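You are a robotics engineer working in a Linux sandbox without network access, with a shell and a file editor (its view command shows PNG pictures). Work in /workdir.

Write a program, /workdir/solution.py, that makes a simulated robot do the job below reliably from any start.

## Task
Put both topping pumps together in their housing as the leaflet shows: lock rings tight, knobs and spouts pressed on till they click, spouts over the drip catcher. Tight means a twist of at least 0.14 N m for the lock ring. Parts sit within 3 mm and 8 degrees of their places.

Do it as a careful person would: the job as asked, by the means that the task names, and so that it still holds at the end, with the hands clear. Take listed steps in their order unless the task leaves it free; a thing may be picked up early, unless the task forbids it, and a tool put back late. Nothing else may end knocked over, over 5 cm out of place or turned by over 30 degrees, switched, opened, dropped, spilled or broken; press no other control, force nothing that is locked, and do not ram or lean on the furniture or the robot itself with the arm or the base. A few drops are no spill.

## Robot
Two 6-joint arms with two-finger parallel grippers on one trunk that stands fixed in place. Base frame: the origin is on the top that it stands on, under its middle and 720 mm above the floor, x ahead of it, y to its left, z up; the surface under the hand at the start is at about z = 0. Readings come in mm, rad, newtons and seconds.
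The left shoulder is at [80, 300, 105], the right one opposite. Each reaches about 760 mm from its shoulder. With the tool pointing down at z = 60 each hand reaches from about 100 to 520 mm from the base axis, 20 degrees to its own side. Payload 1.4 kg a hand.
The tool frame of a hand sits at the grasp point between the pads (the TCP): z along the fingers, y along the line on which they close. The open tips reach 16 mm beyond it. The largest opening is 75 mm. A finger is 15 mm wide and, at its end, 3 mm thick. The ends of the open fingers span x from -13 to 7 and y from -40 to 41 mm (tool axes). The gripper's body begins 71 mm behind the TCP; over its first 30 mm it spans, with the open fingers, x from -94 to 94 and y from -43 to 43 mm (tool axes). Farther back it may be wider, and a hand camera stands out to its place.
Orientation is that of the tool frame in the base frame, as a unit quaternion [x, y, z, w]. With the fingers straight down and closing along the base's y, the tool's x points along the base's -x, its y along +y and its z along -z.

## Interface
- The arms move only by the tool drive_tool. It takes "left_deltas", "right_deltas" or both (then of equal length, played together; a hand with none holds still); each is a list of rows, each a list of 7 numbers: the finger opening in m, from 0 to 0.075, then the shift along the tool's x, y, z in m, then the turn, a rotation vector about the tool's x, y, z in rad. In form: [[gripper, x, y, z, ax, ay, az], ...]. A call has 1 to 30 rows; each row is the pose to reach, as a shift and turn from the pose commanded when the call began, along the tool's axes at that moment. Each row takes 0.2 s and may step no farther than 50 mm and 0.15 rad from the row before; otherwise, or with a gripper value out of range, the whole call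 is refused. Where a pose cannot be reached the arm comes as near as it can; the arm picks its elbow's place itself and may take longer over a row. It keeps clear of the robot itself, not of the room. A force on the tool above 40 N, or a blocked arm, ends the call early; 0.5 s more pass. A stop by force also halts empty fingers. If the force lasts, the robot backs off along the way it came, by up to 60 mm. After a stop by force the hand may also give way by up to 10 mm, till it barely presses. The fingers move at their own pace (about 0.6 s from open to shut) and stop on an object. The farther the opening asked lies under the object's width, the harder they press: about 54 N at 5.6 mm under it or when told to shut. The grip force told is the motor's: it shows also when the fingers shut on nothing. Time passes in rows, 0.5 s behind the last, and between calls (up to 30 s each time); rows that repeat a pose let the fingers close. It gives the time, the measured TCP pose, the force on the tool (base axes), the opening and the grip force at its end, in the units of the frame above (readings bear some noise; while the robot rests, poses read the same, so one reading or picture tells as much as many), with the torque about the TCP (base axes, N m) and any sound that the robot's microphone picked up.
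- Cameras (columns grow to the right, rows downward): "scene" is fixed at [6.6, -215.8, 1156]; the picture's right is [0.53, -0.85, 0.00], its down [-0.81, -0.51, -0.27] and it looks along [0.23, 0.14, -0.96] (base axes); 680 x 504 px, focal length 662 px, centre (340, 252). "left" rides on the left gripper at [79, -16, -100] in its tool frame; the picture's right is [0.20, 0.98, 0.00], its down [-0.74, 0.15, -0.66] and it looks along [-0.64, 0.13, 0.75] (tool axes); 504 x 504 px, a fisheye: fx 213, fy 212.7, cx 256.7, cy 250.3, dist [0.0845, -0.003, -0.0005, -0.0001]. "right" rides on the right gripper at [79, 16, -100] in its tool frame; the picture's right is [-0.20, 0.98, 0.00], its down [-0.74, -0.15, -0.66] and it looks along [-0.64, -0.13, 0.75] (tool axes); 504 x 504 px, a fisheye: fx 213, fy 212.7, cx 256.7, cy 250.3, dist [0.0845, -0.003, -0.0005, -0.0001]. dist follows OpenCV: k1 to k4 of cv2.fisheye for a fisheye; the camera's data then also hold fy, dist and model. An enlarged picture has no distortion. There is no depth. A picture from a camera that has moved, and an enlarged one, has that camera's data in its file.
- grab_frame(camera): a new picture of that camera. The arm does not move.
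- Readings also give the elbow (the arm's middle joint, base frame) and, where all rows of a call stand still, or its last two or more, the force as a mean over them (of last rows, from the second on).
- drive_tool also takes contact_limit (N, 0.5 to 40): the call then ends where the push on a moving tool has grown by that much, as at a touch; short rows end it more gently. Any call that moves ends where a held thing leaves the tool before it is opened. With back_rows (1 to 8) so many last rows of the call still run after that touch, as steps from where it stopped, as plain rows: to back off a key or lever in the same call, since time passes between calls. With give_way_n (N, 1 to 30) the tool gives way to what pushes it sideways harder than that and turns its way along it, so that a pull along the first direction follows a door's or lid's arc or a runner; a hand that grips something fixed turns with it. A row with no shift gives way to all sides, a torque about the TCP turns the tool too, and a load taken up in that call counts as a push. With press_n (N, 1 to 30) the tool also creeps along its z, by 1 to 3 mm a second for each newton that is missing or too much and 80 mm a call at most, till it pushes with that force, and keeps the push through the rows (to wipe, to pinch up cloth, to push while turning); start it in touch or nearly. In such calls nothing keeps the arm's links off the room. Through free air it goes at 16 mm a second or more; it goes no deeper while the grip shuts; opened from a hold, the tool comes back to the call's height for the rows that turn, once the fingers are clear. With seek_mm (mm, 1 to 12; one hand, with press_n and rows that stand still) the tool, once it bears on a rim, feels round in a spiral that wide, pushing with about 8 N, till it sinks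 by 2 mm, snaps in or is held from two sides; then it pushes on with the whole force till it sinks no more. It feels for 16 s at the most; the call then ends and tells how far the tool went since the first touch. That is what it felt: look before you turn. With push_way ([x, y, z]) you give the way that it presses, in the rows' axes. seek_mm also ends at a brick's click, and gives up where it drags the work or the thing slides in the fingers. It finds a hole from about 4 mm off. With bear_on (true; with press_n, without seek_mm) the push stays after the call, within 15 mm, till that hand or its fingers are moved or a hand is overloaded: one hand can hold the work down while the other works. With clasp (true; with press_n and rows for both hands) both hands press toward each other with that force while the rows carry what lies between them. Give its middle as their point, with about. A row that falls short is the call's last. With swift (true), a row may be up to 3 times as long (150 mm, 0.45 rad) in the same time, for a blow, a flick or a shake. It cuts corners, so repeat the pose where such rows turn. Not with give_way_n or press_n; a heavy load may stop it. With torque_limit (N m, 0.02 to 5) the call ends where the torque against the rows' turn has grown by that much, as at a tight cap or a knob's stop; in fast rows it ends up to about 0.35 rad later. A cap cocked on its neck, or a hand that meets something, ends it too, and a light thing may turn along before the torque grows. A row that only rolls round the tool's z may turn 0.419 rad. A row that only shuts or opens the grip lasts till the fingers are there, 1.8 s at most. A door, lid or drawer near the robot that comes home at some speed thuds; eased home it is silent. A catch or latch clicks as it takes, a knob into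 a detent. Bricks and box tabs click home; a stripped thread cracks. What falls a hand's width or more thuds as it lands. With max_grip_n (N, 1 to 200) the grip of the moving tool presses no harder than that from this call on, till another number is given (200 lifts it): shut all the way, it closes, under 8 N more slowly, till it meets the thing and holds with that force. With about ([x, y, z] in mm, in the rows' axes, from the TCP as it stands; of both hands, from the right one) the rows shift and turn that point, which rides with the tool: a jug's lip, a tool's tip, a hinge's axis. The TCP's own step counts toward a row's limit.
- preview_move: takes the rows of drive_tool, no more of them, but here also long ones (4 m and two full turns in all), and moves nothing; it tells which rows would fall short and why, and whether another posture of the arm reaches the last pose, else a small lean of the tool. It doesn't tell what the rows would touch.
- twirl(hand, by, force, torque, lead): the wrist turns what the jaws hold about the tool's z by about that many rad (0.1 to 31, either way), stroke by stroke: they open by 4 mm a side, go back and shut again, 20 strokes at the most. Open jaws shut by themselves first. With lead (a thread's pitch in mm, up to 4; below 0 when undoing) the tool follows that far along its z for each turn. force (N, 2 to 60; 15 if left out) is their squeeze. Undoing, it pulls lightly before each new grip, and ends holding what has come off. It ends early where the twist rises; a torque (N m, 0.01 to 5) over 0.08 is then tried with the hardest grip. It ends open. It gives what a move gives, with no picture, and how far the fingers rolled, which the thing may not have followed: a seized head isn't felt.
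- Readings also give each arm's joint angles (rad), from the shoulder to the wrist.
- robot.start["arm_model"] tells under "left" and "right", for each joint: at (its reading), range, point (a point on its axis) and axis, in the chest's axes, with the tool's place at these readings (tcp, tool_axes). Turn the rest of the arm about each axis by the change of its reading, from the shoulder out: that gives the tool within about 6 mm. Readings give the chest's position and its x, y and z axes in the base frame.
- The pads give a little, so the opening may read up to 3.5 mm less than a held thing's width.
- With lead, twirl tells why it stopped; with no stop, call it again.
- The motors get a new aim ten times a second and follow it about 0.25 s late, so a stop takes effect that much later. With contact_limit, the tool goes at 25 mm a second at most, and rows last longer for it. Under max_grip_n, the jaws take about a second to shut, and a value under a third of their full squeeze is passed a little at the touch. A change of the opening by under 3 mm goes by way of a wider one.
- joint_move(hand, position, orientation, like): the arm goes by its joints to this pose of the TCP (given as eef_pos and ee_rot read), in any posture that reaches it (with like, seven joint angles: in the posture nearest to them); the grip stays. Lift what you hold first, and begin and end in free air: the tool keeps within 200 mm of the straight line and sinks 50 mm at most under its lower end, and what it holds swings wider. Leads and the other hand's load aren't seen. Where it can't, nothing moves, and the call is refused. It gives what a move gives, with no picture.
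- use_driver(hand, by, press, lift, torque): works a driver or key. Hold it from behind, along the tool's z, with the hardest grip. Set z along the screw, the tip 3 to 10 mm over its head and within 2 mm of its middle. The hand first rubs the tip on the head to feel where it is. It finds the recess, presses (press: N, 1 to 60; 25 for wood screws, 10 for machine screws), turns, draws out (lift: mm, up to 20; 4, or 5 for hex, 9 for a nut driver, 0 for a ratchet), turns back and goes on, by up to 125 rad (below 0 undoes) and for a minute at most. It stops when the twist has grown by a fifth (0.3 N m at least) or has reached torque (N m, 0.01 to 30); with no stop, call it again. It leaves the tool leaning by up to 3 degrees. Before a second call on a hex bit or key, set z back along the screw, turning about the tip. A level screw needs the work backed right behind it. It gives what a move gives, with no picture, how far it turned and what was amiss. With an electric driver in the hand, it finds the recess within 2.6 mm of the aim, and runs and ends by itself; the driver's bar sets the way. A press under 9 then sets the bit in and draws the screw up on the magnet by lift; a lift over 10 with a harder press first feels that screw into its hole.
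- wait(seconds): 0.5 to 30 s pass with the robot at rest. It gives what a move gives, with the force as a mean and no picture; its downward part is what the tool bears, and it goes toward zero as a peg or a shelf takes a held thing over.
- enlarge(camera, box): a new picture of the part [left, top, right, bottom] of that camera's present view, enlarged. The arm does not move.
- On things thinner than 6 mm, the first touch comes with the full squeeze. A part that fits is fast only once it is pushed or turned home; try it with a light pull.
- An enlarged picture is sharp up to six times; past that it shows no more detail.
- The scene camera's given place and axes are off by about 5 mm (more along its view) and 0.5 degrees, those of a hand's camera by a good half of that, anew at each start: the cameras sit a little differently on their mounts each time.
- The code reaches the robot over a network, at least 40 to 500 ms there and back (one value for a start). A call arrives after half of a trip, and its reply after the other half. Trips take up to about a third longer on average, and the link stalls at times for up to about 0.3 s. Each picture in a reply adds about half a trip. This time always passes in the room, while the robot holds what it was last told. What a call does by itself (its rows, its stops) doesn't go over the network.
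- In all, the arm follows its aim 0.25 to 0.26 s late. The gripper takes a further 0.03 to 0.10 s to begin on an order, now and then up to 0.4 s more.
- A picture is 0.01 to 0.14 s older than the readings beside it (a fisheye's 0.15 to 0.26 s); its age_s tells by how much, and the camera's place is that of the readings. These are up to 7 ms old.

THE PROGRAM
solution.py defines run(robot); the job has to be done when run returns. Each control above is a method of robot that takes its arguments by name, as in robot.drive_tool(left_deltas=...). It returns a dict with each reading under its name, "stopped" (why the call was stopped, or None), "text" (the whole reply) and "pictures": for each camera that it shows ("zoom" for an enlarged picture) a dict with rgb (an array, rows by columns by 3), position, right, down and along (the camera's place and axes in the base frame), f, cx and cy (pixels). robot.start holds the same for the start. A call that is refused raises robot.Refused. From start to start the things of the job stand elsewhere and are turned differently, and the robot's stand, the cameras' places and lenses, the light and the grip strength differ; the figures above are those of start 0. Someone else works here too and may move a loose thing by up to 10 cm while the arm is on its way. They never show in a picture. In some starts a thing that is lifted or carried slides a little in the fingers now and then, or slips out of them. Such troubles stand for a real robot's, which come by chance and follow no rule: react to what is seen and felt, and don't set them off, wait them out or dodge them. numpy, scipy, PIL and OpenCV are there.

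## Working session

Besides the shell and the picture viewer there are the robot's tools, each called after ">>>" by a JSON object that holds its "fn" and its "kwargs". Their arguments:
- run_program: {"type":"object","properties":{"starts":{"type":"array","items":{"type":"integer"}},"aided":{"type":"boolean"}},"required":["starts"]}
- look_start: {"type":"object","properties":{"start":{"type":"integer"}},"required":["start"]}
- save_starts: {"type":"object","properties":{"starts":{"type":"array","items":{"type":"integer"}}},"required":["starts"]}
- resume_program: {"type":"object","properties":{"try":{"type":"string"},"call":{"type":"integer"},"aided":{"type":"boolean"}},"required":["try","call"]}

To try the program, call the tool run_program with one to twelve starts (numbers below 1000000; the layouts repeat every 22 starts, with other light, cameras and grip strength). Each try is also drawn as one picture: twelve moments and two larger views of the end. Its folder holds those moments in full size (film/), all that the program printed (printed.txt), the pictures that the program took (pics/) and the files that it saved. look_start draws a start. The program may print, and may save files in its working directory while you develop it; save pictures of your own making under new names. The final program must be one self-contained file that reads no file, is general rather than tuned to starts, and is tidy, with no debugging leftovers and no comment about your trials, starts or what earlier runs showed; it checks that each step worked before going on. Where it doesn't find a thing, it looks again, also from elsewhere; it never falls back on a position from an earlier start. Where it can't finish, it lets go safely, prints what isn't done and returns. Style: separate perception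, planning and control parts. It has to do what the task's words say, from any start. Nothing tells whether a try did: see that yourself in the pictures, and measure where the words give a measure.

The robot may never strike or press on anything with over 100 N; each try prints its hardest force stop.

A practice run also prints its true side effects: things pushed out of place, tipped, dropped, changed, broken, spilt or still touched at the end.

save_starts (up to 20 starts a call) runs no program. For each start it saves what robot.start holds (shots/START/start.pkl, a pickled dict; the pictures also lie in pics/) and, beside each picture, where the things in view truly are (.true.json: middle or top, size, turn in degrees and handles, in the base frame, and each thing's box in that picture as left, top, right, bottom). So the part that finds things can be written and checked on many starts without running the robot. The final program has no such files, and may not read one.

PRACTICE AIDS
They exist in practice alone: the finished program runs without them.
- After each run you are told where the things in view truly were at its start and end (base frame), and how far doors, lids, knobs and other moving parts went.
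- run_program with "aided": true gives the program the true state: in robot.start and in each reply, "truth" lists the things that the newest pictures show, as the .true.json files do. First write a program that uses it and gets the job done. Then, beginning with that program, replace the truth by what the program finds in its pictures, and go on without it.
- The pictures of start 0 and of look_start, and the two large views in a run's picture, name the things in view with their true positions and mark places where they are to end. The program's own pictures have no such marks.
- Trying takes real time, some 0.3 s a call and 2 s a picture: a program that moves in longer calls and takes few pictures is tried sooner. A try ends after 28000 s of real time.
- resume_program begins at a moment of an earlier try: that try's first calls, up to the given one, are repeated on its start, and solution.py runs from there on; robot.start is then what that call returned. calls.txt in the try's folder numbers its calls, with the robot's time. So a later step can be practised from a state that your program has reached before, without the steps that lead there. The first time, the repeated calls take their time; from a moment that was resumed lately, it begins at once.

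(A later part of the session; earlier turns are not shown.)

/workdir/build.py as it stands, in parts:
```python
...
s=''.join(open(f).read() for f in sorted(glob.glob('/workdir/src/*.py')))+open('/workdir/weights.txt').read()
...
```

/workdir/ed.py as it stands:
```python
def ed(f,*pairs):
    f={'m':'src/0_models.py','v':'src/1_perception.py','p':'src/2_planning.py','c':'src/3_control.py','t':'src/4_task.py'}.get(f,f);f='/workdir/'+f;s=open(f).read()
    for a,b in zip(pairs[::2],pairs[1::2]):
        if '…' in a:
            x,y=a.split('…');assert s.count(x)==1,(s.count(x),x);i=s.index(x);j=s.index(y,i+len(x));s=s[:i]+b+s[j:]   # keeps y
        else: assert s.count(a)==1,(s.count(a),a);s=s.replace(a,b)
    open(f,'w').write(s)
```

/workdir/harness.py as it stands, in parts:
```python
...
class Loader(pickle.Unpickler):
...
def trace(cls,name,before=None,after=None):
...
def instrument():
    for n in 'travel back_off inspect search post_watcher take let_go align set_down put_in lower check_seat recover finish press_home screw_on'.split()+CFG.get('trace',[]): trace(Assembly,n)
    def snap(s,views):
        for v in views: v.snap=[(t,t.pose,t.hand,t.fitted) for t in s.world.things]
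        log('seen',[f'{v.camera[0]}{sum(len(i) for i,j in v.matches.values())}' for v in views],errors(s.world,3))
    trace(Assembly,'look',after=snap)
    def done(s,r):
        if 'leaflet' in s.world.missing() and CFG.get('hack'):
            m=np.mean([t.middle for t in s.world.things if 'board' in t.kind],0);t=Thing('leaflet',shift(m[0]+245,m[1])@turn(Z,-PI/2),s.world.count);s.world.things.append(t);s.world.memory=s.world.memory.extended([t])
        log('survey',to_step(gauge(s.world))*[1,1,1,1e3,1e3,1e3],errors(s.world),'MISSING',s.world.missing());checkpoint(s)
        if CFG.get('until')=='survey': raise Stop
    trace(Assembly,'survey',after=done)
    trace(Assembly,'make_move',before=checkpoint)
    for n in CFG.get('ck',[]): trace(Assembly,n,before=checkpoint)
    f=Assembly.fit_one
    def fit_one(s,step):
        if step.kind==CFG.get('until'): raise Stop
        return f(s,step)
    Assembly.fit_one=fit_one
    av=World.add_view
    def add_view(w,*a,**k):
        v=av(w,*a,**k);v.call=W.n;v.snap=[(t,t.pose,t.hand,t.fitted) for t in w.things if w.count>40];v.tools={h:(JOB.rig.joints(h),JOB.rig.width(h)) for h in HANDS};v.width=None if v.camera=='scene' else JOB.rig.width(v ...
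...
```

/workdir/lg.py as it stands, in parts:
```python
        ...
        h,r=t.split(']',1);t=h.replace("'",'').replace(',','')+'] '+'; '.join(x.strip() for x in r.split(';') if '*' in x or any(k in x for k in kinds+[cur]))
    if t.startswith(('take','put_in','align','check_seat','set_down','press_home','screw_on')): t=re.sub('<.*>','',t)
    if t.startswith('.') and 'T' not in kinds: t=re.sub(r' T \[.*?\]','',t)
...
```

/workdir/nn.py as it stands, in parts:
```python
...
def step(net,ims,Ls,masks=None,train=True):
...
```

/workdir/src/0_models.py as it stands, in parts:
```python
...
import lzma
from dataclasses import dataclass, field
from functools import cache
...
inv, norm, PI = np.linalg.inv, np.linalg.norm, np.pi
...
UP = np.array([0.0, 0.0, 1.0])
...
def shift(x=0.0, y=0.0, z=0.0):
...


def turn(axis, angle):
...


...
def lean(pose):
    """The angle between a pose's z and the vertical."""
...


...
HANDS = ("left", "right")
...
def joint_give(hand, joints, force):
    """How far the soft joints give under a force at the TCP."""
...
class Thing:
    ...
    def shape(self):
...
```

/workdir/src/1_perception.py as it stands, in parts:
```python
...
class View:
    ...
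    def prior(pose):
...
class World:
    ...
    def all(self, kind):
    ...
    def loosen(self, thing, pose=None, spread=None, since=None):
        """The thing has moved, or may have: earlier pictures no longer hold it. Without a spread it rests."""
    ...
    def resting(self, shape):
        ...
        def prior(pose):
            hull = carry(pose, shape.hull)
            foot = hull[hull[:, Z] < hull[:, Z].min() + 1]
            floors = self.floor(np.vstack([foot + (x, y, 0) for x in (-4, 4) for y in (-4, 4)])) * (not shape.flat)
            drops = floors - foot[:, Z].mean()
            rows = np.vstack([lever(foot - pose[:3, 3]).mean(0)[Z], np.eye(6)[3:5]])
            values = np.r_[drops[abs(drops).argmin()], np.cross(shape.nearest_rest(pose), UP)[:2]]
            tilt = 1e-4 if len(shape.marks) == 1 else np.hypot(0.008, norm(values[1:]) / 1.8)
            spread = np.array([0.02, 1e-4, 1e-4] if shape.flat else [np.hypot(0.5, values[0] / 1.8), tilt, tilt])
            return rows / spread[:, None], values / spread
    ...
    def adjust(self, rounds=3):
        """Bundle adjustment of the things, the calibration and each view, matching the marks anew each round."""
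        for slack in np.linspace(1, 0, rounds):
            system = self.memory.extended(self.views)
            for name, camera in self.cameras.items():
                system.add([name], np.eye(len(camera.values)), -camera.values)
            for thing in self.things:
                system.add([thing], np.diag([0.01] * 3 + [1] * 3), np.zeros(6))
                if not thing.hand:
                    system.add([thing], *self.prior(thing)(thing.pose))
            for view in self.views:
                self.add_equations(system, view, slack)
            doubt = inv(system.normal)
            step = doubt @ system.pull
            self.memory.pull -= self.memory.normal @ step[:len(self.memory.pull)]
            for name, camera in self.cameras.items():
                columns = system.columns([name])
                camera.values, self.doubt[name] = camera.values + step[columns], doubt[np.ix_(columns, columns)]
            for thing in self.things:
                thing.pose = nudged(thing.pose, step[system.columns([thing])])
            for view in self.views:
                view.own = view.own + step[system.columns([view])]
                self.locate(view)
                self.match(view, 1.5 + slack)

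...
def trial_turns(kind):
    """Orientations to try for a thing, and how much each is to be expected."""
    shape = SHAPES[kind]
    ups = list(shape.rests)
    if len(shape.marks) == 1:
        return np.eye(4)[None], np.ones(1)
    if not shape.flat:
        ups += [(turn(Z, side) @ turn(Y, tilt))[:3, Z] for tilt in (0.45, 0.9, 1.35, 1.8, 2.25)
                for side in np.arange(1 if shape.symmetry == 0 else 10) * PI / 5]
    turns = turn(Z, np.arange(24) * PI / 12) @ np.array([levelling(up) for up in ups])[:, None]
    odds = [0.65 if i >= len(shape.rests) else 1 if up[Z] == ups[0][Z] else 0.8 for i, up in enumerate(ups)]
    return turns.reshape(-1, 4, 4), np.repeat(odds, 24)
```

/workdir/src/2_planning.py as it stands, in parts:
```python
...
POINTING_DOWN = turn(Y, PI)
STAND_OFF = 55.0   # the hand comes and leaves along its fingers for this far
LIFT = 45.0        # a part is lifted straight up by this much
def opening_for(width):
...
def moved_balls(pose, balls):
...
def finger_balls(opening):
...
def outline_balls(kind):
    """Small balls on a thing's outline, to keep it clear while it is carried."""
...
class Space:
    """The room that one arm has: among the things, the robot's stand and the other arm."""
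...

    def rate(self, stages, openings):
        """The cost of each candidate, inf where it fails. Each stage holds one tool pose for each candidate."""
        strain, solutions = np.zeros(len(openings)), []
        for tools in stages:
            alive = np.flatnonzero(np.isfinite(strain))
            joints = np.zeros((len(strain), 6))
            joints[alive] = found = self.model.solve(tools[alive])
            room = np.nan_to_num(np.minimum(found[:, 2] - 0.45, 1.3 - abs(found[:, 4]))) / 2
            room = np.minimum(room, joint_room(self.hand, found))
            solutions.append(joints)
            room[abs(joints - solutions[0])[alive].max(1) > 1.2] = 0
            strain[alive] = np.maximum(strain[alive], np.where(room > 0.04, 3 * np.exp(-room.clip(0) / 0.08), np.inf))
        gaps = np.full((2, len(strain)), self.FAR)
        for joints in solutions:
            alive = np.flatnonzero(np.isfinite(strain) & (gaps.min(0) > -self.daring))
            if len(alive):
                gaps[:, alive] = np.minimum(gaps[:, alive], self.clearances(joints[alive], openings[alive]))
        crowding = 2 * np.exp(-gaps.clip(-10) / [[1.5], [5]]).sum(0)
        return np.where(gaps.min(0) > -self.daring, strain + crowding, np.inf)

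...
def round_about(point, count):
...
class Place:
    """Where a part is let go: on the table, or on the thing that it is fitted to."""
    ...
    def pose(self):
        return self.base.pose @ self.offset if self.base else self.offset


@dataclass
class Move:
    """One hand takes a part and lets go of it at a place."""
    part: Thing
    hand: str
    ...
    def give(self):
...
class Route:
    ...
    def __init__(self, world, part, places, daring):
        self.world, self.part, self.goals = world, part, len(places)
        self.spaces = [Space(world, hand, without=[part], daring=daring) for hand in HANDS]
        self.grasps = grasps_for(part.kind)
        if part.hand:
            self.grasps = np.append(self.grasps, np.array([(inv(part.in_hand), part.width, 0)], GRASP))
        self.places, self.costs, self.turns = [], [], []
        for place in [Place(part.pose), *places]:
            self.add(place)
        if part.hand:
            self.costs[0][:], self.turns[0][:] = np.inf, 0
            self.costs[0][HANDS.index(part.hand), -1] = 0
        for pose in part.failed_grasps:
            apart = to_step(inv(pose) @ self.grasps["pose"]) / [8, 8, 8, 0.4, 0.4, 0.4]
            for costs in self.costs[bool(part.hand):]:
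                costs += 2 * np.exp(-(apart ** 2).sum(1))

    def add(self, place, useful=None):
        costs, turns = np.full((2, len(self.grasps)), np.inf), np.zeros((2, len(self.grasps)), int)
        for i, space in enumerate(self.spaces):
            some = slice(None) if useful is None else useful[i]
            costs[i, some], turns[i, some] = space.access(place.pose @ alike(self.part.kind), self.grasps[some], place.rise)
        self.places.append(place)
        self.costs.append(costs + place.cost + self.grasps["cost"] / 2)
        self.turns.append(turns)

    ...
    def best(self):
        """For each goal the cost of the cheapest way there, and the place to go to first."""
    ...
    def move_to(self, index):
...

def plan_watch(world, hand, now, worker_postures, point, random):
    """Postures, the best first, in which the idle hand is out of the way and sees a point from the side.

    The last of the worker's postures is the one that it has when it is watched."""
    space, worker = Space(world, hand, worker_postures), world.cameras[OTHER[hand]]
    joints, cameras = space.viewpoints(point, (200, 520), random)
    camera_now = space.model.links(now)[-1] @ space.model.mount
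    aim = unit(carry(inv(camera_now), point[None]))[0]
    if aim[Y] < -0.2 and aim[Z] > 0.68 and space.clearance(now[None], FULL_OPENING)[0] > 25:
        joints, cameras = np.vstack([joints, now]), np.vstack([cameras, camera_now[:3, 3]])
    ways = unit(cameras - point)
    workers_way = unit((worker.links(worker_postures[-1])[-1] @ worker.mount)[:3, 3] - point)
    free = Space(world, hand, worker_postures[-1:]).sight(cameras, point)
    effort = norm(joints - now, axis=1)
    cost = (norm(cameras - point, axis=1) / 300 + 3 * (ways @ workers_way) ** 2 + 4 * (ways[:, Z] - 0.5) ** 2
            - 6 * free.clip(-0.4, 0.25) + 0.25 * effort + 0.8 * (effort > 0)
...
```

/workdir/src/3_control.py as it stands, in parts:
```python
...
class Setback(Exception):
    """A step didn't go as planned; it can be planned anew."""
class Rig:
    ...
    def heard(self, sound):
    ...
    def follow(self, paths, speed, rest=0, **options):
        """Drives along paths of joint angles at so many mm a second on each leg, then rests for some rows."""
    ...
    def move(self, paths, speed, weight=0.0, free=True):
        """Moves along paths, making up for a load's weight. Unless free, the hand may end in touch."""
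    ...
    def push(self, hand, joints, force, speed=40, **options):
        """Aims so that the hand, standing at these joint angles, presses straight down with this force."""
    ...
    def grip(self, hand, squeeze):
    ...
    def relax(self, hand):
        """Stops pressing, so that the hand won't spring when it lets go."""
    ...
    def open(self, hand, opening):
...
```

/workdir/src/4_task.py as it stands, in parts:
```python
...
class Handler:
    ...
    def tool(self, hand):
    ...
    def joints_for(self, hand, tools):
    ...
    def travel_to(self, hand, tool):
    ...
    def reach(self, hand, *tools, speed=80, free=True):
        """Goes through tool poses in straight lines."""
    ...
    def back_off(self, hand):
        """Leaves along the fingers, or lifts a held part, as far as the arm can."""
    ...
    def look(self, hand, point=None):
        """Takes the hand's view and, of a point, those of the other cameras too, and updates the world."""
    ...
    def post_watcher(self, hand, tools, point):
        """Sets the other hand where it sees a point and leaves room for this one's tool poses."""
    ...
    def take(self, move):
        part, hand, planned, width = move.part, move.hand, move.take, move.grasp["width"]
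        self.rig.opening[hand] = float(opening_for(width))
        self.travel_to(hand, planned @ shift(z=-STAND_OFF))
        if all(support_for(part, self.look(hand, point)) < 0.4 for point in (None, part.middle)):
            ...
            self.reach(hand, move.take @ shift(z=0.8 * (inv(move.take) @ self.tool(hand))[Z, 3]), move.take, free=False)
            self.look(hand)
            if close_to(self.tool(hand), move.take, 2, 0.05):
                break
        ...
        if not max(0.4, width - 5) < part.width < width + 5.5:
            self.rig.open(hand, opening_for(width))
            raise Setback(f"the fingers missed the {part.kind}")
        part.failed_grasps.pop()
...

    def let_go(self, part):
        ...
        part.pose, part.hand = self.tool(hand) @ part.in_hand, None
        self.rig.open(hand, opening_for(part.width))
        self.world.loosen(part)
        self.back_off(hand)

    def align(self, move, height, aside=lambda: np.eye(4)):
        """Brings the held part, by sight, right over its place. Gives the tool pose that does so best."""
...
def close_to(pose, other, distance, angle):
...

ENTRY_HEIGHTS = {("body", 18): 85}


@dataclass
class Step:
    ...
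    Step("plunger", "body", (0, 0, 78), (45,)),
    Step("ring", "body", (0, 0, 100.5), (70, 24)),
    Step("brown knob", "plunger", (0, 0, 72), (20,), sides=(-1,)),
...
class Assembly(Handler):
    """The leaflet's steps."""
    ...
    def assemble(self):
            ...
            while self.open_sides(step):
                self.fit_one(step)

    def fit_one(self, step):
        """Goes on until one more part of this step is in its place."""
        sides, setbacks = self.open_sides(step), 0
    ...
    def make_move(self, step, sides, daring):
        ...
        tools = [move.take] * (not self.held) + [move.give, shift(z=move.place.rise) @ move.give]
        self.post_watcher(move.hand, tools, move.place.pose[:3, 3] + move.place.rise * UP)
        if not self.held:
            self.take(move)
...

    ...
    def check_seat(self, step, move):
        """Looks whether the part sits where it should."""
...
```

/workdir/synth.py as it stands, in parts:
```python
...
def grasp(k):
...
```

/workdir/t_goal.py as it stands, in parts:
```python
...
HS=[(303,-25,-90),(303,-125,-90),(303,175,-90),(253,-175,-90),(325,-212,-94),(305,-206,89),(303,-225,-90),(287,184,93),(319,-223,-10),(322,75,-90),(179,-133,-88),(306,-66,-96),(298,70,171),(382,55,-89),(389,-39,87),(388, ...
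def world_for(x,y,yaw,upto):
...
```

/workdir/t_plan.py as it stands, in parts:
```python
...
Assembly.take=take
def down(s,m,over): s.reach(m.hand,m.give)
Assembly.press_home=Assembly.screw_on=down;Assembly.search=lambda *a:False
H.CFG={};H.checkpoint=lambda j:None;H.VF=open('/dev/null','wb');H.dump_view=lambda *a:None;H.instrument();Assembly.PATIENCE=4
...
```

```bash
cd /workdir && python3 - <<'EOF'
from ed import ed
ed('m','from dataclasses import dataclass, field','from dataclasses import dataclass, field, replace')
ed('v','''[np.hypot(0.5, values[0] / 1.8), tilt, tilt])''','''[np.hypot(0.5, min(values[0], 0) / 1.8), tilt, tilt])''',
'''                if not thing.hand:
                    system.add([thing], *self.prior(thing)(thing.pose))
''','''                if thing.shape.symmetry == 0:
                    system.add([thing], np.r_[0, 0, 0, 1e3 * thing.pose[:3, Z]][None], np.zeros(1))
                if not thing.hand:
                    system.add([thing], *self.prior(thing)(thing.pose))
''',
'for tilt in (0.45, 0.9, 1.35, 1.8, 2.25)','for tilt in (0.1, 0.45, 0.9, 1.35, 1.8, 2.25)')
ed('p','''    def rate(self, stages, openings):''','''    def roomiest_opening(self, tool, width):
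        """The opening with which the fingers, on their way to a tool pose, keep farthest from everything."""
        openings = opening_for(width + np.arange(0, 17, 4))
        tools = tool @ shift(z=-np.arange(0, STAND_OFF, 12))
        balls = moved_balls(tools[:, None], finger_balls(openings))
        gaps = np.minimum(self.gaps(balls), balls[..., Z] - balls[..., 3] + 2)
        return float(openings[np.exp(-gaps / 2).sum((0, 2)).argmin()])

    def rate(self, stages, openings):''',
'''        return self.base.pose @ self.offset if self.base else self.offset
''','''        return self.base.pose @ self.offset if self.base else self.offset

    @property
    def mouth(self):
        """Where the part first meets what it goes onto."""
        return self.pose[:3, 3] + (self.base.shape.hull[:, Z].max() - self.offset[Z, 3] if self.base else LIFT) * UP
''',
'''        for place in [Place(part.pose), *places]:
''','''        for place in [Place(part.pose), *places, *self.holders()]:
''',
'''    def add(self, place, useful=None):''','''    def holders(self):
        """The free holders on the boards, in which a spout stands upright for a new grip."""
        for kind, side in (("left board", -1), ("right board", 1)) if self.part.kind == "spout" else ():
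            for board in self.world.all(kind):
                place = Place(shift(side * 88, -48, 10.5), 20, board, 0.5)
                space = Space(self.world, "left", without=[self.part, board])
                if space.gaps(moved_balls(place.pose, outline_balls("spout"))).min() > 4:
                    yield place

    def add(self, place, useful=None):''',
'''def plan_watch(''','''def plan_stroke(world, ring, daring):
    """A long, clear, clockwise turn of a ring: the hand, its poses about the ring, and at which one it can enter."""
    found, count = [], 48
    for hand in HANDS:
        space = Space(world, hand, without=[ring], daring=daring)
        for tilt in np.radians([0, 8, 16, 24, 32, -8, -16, -24]):
            grasps = turn(Z, -np.arange(count) * 2 * PI / count) @ shift(z=9) @ turn(Y, tilt) @ POINTING_DOWN @ shift(z=-7)
            tools, openings = ring.pose @ grasps, np.full(count, opening_for(47))
            clear = np.isfinite(space.rate([tools], openings))
            entry = space.rate([tools, tools @ shift(z=-STAND_OFF), tools @ shift(z=-STAND_OFF / 2)], openings)
            for first in np.flatnonzero(clear & ~np.roll(clear, 1)):
                arc = (first + np.arange(np.argmin(np.roll(clear, -first)))) % count
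                worth = (len(arc) - 2) * np.cos(tilt) * (1 if np.isfinite(entry[arc].min()) else 0.3)
                found.append((worth, hand, grasps[arc], entry[arc].argmin()))
    return max(found, key=lambda stroke: stroke[0])[1:] if found else None


def plan_watch(''')
ed('t','''        self.rig.opening[hand] = float(opening_for(width))
''','''        self.rig.opening[hand] = opening = Space(self.world, hand).roomiest_opening(planned, width)
''',
'''            self.look(hand)
            if close_to(self.tool(hand), move.take, 2, 0.05):''','''            if not close_to(self.tool(hand), move.take, 6, 0.1):
                self.back_off(hand)
                self.world.loosen(part)
                self.look(hand, part.middle)
                break
            self.look(hand)
            if close_to(self.tool(hand), move.take, 2, 0.05):''',
'''            self.rig.open(hand, opening_for(width))
''','''            self.rig.open(hand, opening)
''',
'''        self.rig.open(hand, opening_for(part.width))
''','''        self.rig.open(hand, Space(self.world, hand).roomiest_opening(self.tool(hand), part.width + 1))
''',
'    def align(self, move, height, aside…def close_to','''    def align(self, move, height):
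        """Brings the held part, by sight, right over its place."""
        part, hand = move.part, move.hand
        for _ in range(4):
            self.look(hand, move.place.mouth)
            if not close_to(inv(part.in_hand), move.grasp["pose"], 6, 0.15):
                raise Setback(f"the {part.kind} slid in the fingers")
            wanted = shift(z=height) @ move.give
            if close_to(part.pose, wanted @ part.in_hand, 3.5, 0.05):
                return
            if not close_to(self.tool(hand), wanted, 25, 0.3):
                raise Setback("the place has moved")
            self.reach(hand, wanted)

    def insert(self, move, height, depth):
        """Lowers the held part between two heights over its place; where it catches, it tries a little aside."""
        for aside in (0, 0, 2, -1 + 2j, -1 - 2j):
            self.align(move, height)
            over, goal = shift(aside.real, aside.imag, [height, depth]) @ move.give
            gate = shift(z=max(0, height - depth - 20)) @ goal
            self.reach(move.hand, over, gate, speed=25, free=False)
            if self.tool(move.hand)[Z, 3] < gate[Z, 3] + 4.5 and gate[Z, 3] > goal[Z, 3]:
                self.reach(move.hand, goal, speed=50, free=False)
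            if self.tool(move.hand)[Z, 3] < goal[Z, 3] + 4.5:
                return
            self.reach(move.hand, over)
        move.part.failed_grasps.append(inv(move.part.in_hand))
        raise Setback("it didn't go in")

    def set_down(self, move):
        self.travel_to(move.hand, shift(z=move.place.rise) @ move.give)
        self.insert(move, move.place.rise, -1.5)
        self.let_go(move.part)
        self.look(move.hand, move.part.middle)


''',
'''ENTRY_HEIGHTS = {("body", 18): 85}


''','',
'''move.place.pose[:3, 3] + move.place.rise * UP)
        if not self.held:''','''move.place.mouth)
        if not self.held:''',
'''                self.fit_one(step)
''','''                self.fit_one(step)
            for side in step.sides if step.kind == "ring" else ():
                self.tighten(self.fitted["ring", side], 0)
''',
'        aside = lambda: np.eye(4)…    def check_seat','''        stops = [stop - step.drop for stop in step.stops]
        if step.kind == "ring":
            self.insert(replace(move, place=Place(shift(z=66), base=self.fitted["plunger", side])), 26, -19)
            stops.pop(0)
        if "knob" in step.kind or step.kind == "spout":
            self.press_home(move)
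        else:
            for height, depth in zip(stops, stops[1:] + [0 if step.drop else -1.5]):
                self.insert(move, height, depth)
        self.let_go(part)
        self.check_seat(step, move)

    def press_home(self, move):
        hand = move.hand
        self.align(move, move.place.rise)
        self.reach(hand, *(shift(z=[move.place.rise, 3]) @ move.give), speed=25, free=False)
        for force in (3, 6, 10, 14, 18, 22, 26, 30):
            goal = shift(z=self.tool(hand)[Z, 3] - move.give[Z, 3]) @ move.give
            stopped = self.rig.push(hand, self.joints_for(hand, goal), force)
            if stopped or self.rig.heard("click"):
                break

    def tighten(self, ring, daring):
        hand, arc, at = plan_stroke(self.world, ring, daring)
        self.post_watcher(hand, ring.pose @ arc[::4], ring.middle)
        self.rig.opening[hand] = opening = opening_for(47)
        self.travel_to(hand, ring.pose @ arc[at] @ shift(z=-STAND_OFF))
        self.look(hand)
        self.reach(hand, ring.pose @ arc[at])
        for _ in range(8):
            joints = self.joints_for(hand, ring.pose @ arc)
            now = norm(joints - self.rig.joints(hand), axis=1).argmin()
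            self.rig.move({hand: joints[now::-1]}, 220)
            self.rig.grip(hand, 10)
            stopped = self.rig.follow({hand: joints + joint_give(hand, joints, -3 * UP)}, 150, rest=1, torque_limit=0.25)
            self.rig.relax(hand)
            self.rig.open(hand, opening)
            if stopped:
                break
        now = norm(joints - self.rig.joints(hand), axis=1).argmin()
        self.rig.move({hand: joints[np.linspace(now, at, abs(now - at) + 1).round().astype(int)]}, 220)
        self.back_off(hand)
        self.look(hand, ring.middle)

''',
'(70, 24)),','(70, 22), drop=6),')
ed('harness.py',"put_in lower check_seat recover finish press_home screw_on'","put_in insert check_seat recover finish press_home'",
"    trace(Assembly,'make_move',before=checkpoint)\n","    trace(Assembly,'make_move',before=checkpoint);trace(Assembly,'tighten',before=checkpoint)\n")
ed('t_plan.py','def down(s,m,over): s.reach(m.hand,m.give)\nAssembly.press_home=Assembly.screw_on=down','def down(s,m): s.reach(m.hand,m.give)\nAssembly.press_home=down')
ed('lg.py',"'screw_on'","'insert'")
EOF
python3 build.py ema.npy; cat > /tmp/t.py <<'EOF'
from t_goal import *
for hs in HS:
    w,F,st=world_for(*hs,'brown knob');o=[]
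    for s in(-1,1):
        h,arc,at=plan_stroke(w,F['ring',s],0);o.append(f'{h} {len(arc)*7.5:.0f}deg tilt {180-np.degrees(lean(arc[0])):.0f} at {at}')
    print(hs,o)
EOF
PYTHONPATH=. python3 /tmp/t.py; time python3 t_plan.py 013_start10 013_start3 013_start6 013_start9; grep -h "plan <spout" /tmp/plan_013*
```

```text
sol.py 490989
013_start10 cpu 14 t 608 jar 65, body 76, ball 57, spring 60, plunger 56, ring 83, brown knob 63, red knob 29, spout 84, catcher 36
013_start3 cpu 41 t 705 jar 61, body 65, ball 52, spring 55, plunger 52, ring 74, brown knob 19, red knob 22, spout FAIL(2), catcher 88
red knob: the red knob wasn't found
red knob: the red knob wasn't found
red knob: the red knob wasn't found
red knob: the red knob wasn't found
013_start6 cpu 23 t 610 jar 60, body 69, ball 56, spring 50, plunger 60, ring 74, brown knob 24, red knob FAIL(0), spout 185, catcher 32
013_start9 cpu 29 t 683 jar 59, body 81, ball 52, spring 61, plunger 54, ring 74, brown knob 22, red knob 20, spout 217, catcher 43
 232  488.2  plan <spout left from [278. 380.  17.] to [315. 129. 117.] w17.0 g[-9.5  0.  24.5] gz[ 0.9 -0.  -0.5] tilt 36/60> 0.8s
 241  509.2  plan <spout left from [ 435. -192.   17.] to [ 303. -273.   10.] w12.0 g[-15.6 -22.   54.4] gz[ 0.9 -0.2 -0.4] tilt 29/69> 1.2s
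 256  548.8  plan <spout right from [ 273. -273.   36.] to [316.  25. 117.] w12.0 g[-0.  -1.  37.7] gz[ 0.   0.5 -0.9] tilt 30/30> 0.2s
 213  398.8  plan <spout left from [159. 179.   9.] to [ 249. -125.  117.] w12.0 g[-13.9 -25.   49.7] gz[ 1.  -0.  -0.1] tilt 11/84> 0.6s
 222  423.0  plan <spout left from [163. 178.   9.] to [250.  96.  20.] w12.0 g[ 13.7 -27.4  46.9] gz[-1.   0.2  0.1] tilt 11/11> 2.1s
 237  454.8  plan <spout left from [275.  65.  15.] to [279. 134.  20.] w17.0 g[11. -0. 19.] gz[-1.  0.  0.] tilt 6/6> 2.6s
 251  479.2  plan <spout left from [287.  95.  15.] to [213. 126.  20.] w17.0 g[11. -0. 19.] gz[-1.  0.  0.] tilt 6/6> 3.8s
 264  500.0  plan <spout left from [244. 100.  15.] to [225. 101.  20.] w17.0 g[10.6 -0.  16.2] gz[-1.   0.   0.3] tilt 9/9> 2.4s
 278  521.6  plan <spout left from [250.  70.  15.] to [290. 132.  20.] w17.0 g[11. -0. 19.] gz[-1.  0.  0.] tilt 6/6> 2.6s
 292  544.2  plan <spout left from [287.  92.  15.] to [349. 156.  20.] w17.0 g[11. -0. 19.] gz[-1.  0.  0.] tilt 6/6> 2.5s
 305  564.2  plan <spout left from [354. 116.  15.] to [220.  88.  20.] w17.0 g[11. -0. 19.] gz[-1.  0.  0.] tilt 6/6> 2.3s
 318  585.2  plan <spout right from [251.  62.  15.] to [240. 156.  10.] w12.0 g[ 15.6 -28.   54.4] gz[-0.9  0.2 -0.4] tilt 29/69> 1.9s
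 202  393.4  plan <spout left from [219.  61.  16.] to [ 298. -174.  117.] w17.0 g[-14.   0.  19.] gz[1. 0. 0.] tilt 5/90> 1.1s
 212  419.4  plan <spout right from [ 145. -536.    8.] to [ 149. -600.   12.] w17.0 g[11. -0. 19.] gz[-1.  0.  0.] tilt 6/6> 1.4s
 227  453.6  plan <spout right from [ 129. -634.    7.] to [310.  59.  20.] w17.0 g[11.  0. 19.] gz[-1.  0. -0.] tilt 6/6> 1.5s
 242  488.2  plan <spout left from [341.  32.  15.] to [374. 106.  20.] w17.0 g[10.6 -0.  16.2] gz[-1.   0.   0.3] tilt 9/9> 1.7s
 257  516.0  plan <spout right from [376.  66.  15.] to [292. 108.  10.] w12.0 g[ 15.8 -25.   54.5] gz[-0.9 -0.  -0.4] tilt 27/69> 1.1s
 272  550.8  plan <spout right from [262. 108.  36.] to [ 297. -277.  117.] w12.0 g[ -0.  -16.7  50.2] gz[ 0.   0.3 -0.9] tilt 20/20> 0.3s
 215  422.8  plan <spout right from [ 323. -565.   16.] to [124.  12.  12.] w17.0 g[-10.6   0.   16.2] gz[1.  0.  0.3] tilt 9/9> 1.5s
 230  456.4  plan <spout left from [131.  52.   7.] to [ 302. -175.  117.] w12.0 g[-16.3 -29.4  49.9] gz[ 1.   0.3 -0.1] tilt 19/85> 0.6s
 240  485.2  plan <spout left from [136. -74.   8.] to [322.  44.  20.] w12.0 g[ 13.7 -22.6  46.9] gz[-1.  -0.2  0.1] tilt 10/9> 1.9s
 255  517.6  plan <spout left from [357.  23.  15.] to [108.  14.  12.] w17.0 g[10.6 -0.  16.2] gz[-1.   0.   0.3] tilt 9/9> 1.8s
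 270  548.4  plan <spout left from [142.  -7.   7.] to [313.  50.  20.] w17.0 g[10.6 -0.  16.2] gz[-1.   0.   0.3] tilt 9/9> 1.4s
 284  576.2  plan <spout right from [342.  24.  15.] to [293. 107.  10.] w12.0 g[ 15.8 -25.   54.5] gz[-0.9 -0.  -0.4] tilt 27/69> 0.9s
 299  607.4  plan <spout right from [263. 107.  36.] to [ 302. -278.  117.] w12.0 g[-0.  -1.  37.7] gz[ 0.   0.5 -0.9] tilt 30/30> 0.2sTraceback (most recent call last):
  File "/tmp/t.py", line 1, in <module>
    from t_goal import *
  File "/workdir/t_goal.py", line 3, in <module>
    import sys,glob,pickle,time,harness as H,sol;from sol import *
    ^^^^^^^^^^^^^^^^^^^^^^^^^^^^^^^^^^^^^^^^^^^^
  File "/workdir/harness.py", line 3, in <module>
    import sol
  File "/workdir/sol.py", line 18, in <module>
    import cv2
ModuleNotFoundError: No module named 'cv2'

real	1m53.643s
user	1m47.008s
sys	0m1.125s
```

```bash
cd /workdir && python3 - <<'EOF'
from ed import ed
ed('m','''    failed_grasps: list = field(default_factory=list)
''','''    failed_grasps: list = field(default_factory=list)
    stopovers: tuple = ()        # the places where it is planned to get a new grip
''')
ed('p','''        for place in [Place(part.pose), *places, *self.holders()]:
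''','''        for place in [Place(part.pose), *places, *part.stopovers, *self.holders()]:
''',
'''            for board in self.world.all(kind):
                place = Place(shift(side * 88, -48, 10.5), 20, board, 0.5)
                space = Space(self.world, "left", without=[self.part, board])
                if space.gaps(moved_balls(place.pose, outline_balls("spout"))).min() > 4:
                    yield place
''','''            for board in self.world.all(kind):
                space = Space(self.world, "left", without=[self.part, board])
                for offset in round_about((side * 88, -48, 10), 8):
                    if space.gaps(moved_balls(board.pose @ offset, outline_balls("spout"))).min() > 6:
                        yield Place(offset, 20, board, 0.5 + (offset[X, X] < 0.9))
''',
'    def best(self):…    def move_to','''    def best(self):
        """For each goal the cost of the cheapest way there, and the places on that way."""
        costs = np.array(self.costs).reshape(len(self.costs), -1)
        edges = np.array([(row + costs).min(1) for row in costs]) + self.MOVE_COST
        edges[1:1 + self.goals] = np.inf
        total, ways = edges[0], [[i] for i in range(len(edges))]
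        for _ in range(3):
            through = total[:, None] + edges
            ways = [ways[via] + [i] if through[via, i] < total[i] else ways[i] for i, via in enumerate(through.argmin(0))]
            total = np.minimum(total, through.min(0))
        return total[1:1 + self.goals], ways[1:1 + self.goals]

''',
'''    def move_to(self, index):
''','''    def first_move(self, way):
        index, self.part.stopovers = way[0], tuple(self.places[i] for i in way[1:-1])
''',
'''        totals, firsts = map(np.array, zip(*[route.best() for route in routes]))
''','''        totals, ways = zip(*[route.best() for route in routes])
        totals = np.array(totals)
''',
'return routes[part].move_to(firsts[part, place])','return routes[part].first_move(ways[part][place])')
EOF
python3 build.py; cp /tmp/t.py t_tmp.py; python3 t_tmp.py; echo '{"hack":1,"patience":5,"resume":"013_start10/ck299.pkl"}' > cfg.json; python3 lg.py 013:10 296 320 | cut -c1-200
```

```text
sol.py 491296
(303, -25, -90) ['left 165deg tilt 24 at 11', 'right 188deg tilt 16 at 12']
(303, -125, -90) ['right 188deg tilt 16 at 12', 'right 202deg tilt 16 at 13']
(303, 175, -90) ['left 232deg tilt 8 at 15', 'left 195deg tilt 16 at 12']
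(253, -175, -90) ['right 240deg tilt 8 at 15', 'right 240deg tilt 8 at 16']
(325, -212, -94) ['right 195deg tilt 16 at 12', 'right 210deg tilt 16 at 14']
(305, -206, 89) ['right 202deg tilt 16 at 13', 'right 232deg tilt 8 at 15']
(303, -225, -90) ['right 202deg tilt 16 at 13', 'right 240deg tilt 8 at 15']
(287, 184, 93) ['left 240deg tilt 8 at 15', 'left 195deg tilt 16 at 12']
(319, -223, -10) ['right 240deg tilt 8 at 15', 'right 202deg tilt 16 at 13']
(322, 75, -90) ['left 188deg tilt 16 at 12', 'left 150deg tilt 16 at 10']
(179, -133, -88) ['right 240deg tilt 8 at 15', 'right 202deg tilt 16 at 13']
(306, -66, -96) ['right 150deg tilt 16 at 9', 'right 202deg tilt 16 at 13']
(298, 70, 171) ['left 158deg tilt 16 at 10', 'left 202deg tilt 16 at 13']
(382, 55, -89) ['left 158deg tilt 24 at 10', 'left 112deg tilt 24 at 7']
(389, -39, 87) ['right 195deg tilt 16 at 13', 'left 165deg tilt 24 at 11']
(388, -228, 7) ['right 232deg tilt 8 at 15', 'right 165deg tilt 16 at 9']
(303, 25, -90) ['left 188deg tilt 16 at 12', 'right 165deg tilt 24 at 10']
296 . l 6 [339. 15.7 214.9] F [-0.5 0.8 -0.9] w 34.4
296 check_seat spring 
299 seen [s8 r21 l46] spring [1.1 -0.2 11.3] 0/0; spring [1.4 2. 11. ] 0/0
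299 plan <plunger left from [219. 470. 42.] to [368. 131. 115.] w10.0 g[0. 0. 55.] gz[0.3 0. -0.9] tilt 20/20> 1.0s
299 take 
300 . l 26 [208.2 461.4 110.3] F [-0.4 0.2 0. ] w 21.3
301 seen [l16] 
302 . l 7 [225.7 466.5 56.2] F [0.4 0.2 0.2] w 21.3
303 seen [l9] 
304 . l 4 [225.8 465.8 55.1] F [0.4 1.4 0.8] w 21.3
305 seen [l10] 
305 SETBACK the plunger doesn't lie as planned
306 . l 6 [208.4 456. 104.1] F [-0.3 -0.5 -0.9] w 21.3
306 plan <plunger left from [219. 470. 42.] to [368. 131. 115.] w10.0 g[0. 0. 55.] gz[0.3 0. -0.9] tilt 20/20> 0.8s
306 take 
307 . l 7 [206.7 462.4 107.8] F [0.1 0. 0.4] w 21.3
308 seen [l15] 
309 . l 7 [226.8 466.3 57.3] F [0.4 -0.8 0.4] w 21.3
310 seen [l10] 
310 SETBACK the plunger doesn't lie as planned
311 . l 6 [209. 460.5 108. ] F [0.5 0.2 -0.7] w 21.3
311 plan <plunger left from [219. 470. 42.] to [368. 131. 115.] w10.0 g[0. 0. 55.] gz[0.3 0. -0.9] tilt 20/20> 1.0s
311 take 
312 . l 5 [207.3 464.6 108. ] F [0.2 -0.7 -0.7] w 21.3
313 seen [l16] 
314 . l 7 [226.2 466.7 58. ] F [-0.6 0. -0.9] w 21.3
315 seen [l10] 
315 SETBACK the plunger doesn't lie as planned
316 . l 6 [208.6 461.6 108.2] F [-0.1 0.7 -0.5] w 21.3
Traceback (most recent call last):
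  File "/workdir/harness.py", line 130, in run
    else: job.assemble()
  File "/workdir/sol.py", line 1734, in assemble
    self.fit_one(step)
  File "/workdir/harness.py", line 103, in fit_one
    return f(s,step)
  File "/workdir/sol.py", line 1751, in fit_one
    raise Setback(f"the {step.kind} couldn't be put in its place")
sol.Setback: the plunger couldn't be put in its place
316 finish
317 . l 12 [83.8 614.4 340.7] F [-0.1 0.4 -1.8] w 21.3
318 . r 20 [82. -609.6 338.4] F [-0.1 1.7 -3.3] w 25.7
318 END cpu 56.191639965 8
```

>>> {"fn": "resume_program", "kwargs": {"try": "013_start10", "call": 299, "aided": true}}

```text
start 10: the program ran to its end; ended at 1014 s after 327 calls; force stops 0; side effects: none; picture: runs/014_start10/film.png
truly, at the start (base frame, mm): pump housing middle [322.0, 75.0, 41.0], turned -90.0 degrees; drip catcher middle [324.0, -409.0, 10.0], turned -29.0 degrees; pump jar middle [450.0, 396.0, 58.0], turned -144.0 degrees; pump body middle [421.0, 264.0, 65.0], turned -91.0 degrees; valve ball middle [307.0, 473.0, 8.0], turned 95.0 degrees; return spring middle [305.0, 267.0, 43.0], turned -110.0 degrees; plunger middle [224.0, 466.0, 42.0], turned -30.0 degrees; pump jar middle [522.0, -277.0, 55.0], turned 49.0 degrees; pump body middle [334.0, -129.0, 65.0], turned -155.0 degrees; valve ball middle [189.0, -80.0, 8.0], turned 101.0 degrees; return spring middle [87.0, -55.0, 35.0], turned -27.0 degrees; plunger middle [479.0, -59.0, 42.0], turned -4.0 degrees; lock ring middle [152.0, 426.0, 9.0], turned 153.0 degrees; pump knob middle [158.0, 284.0, 13.0], turned -153.0 degrees; spout middle [280.0, 379.0, 16.0], turned -33.0 degrees; lock ring middle [145.0, 98.0, 9.0], turned 60.0 degrees
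truly, at the end (base frame, mm): pump housing middle [322.0, 75.0, 41.0], turned -90.0 degrees; drip catcher middle [324.0, -409.0, 10.0], turned -29.0 degrees; pump jar middle [355.0, 127.0, 62.0], turned -91.0 degrees; pump body middle [355.0, 127.0, 83.0], turned -90.0 degrees; plunger middle [371.0, 127.0, 146.0], turned -77.0 degrees; pump jar middle [356.0, 23.0, 62.0], turned -90.0 degrees; pump body middle [355.0, 23.0, 83.0], turned -89.0 degrees; plunger middle [371.0, 23.0, 146.0], turned 5.0 degrees; lock ring middle [371.0, 23.0, 137.0], turned 135.0 degrees; pump knob middle [371.0, 127.0, 191.0], turned -131.0 degrees; spout middle [280.0, 379.0, 16.0], turned -33.0 degrees; lock ring middle [371.0, 127.0, 137.0], turned 46.0 degrees; pump knob middle [47.0, -167.0, 13.0], turned 44.0 degrees; spout middle [436.0, -192.0, 16.0], turned -72.0 degrees
ring: the fingers didn't get round the ring
red knob: the fingers didn't get round the red knob
red knob: the fingers didn't get round the red knob
red knob: the fingers didn't get round the red knob
red knob: the fingers didn't get round the red knob
red knob: the fingers didn't get round the red knob
sol.Setback: the red knob couldn't be put in its place
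fitted 13 missing []
```

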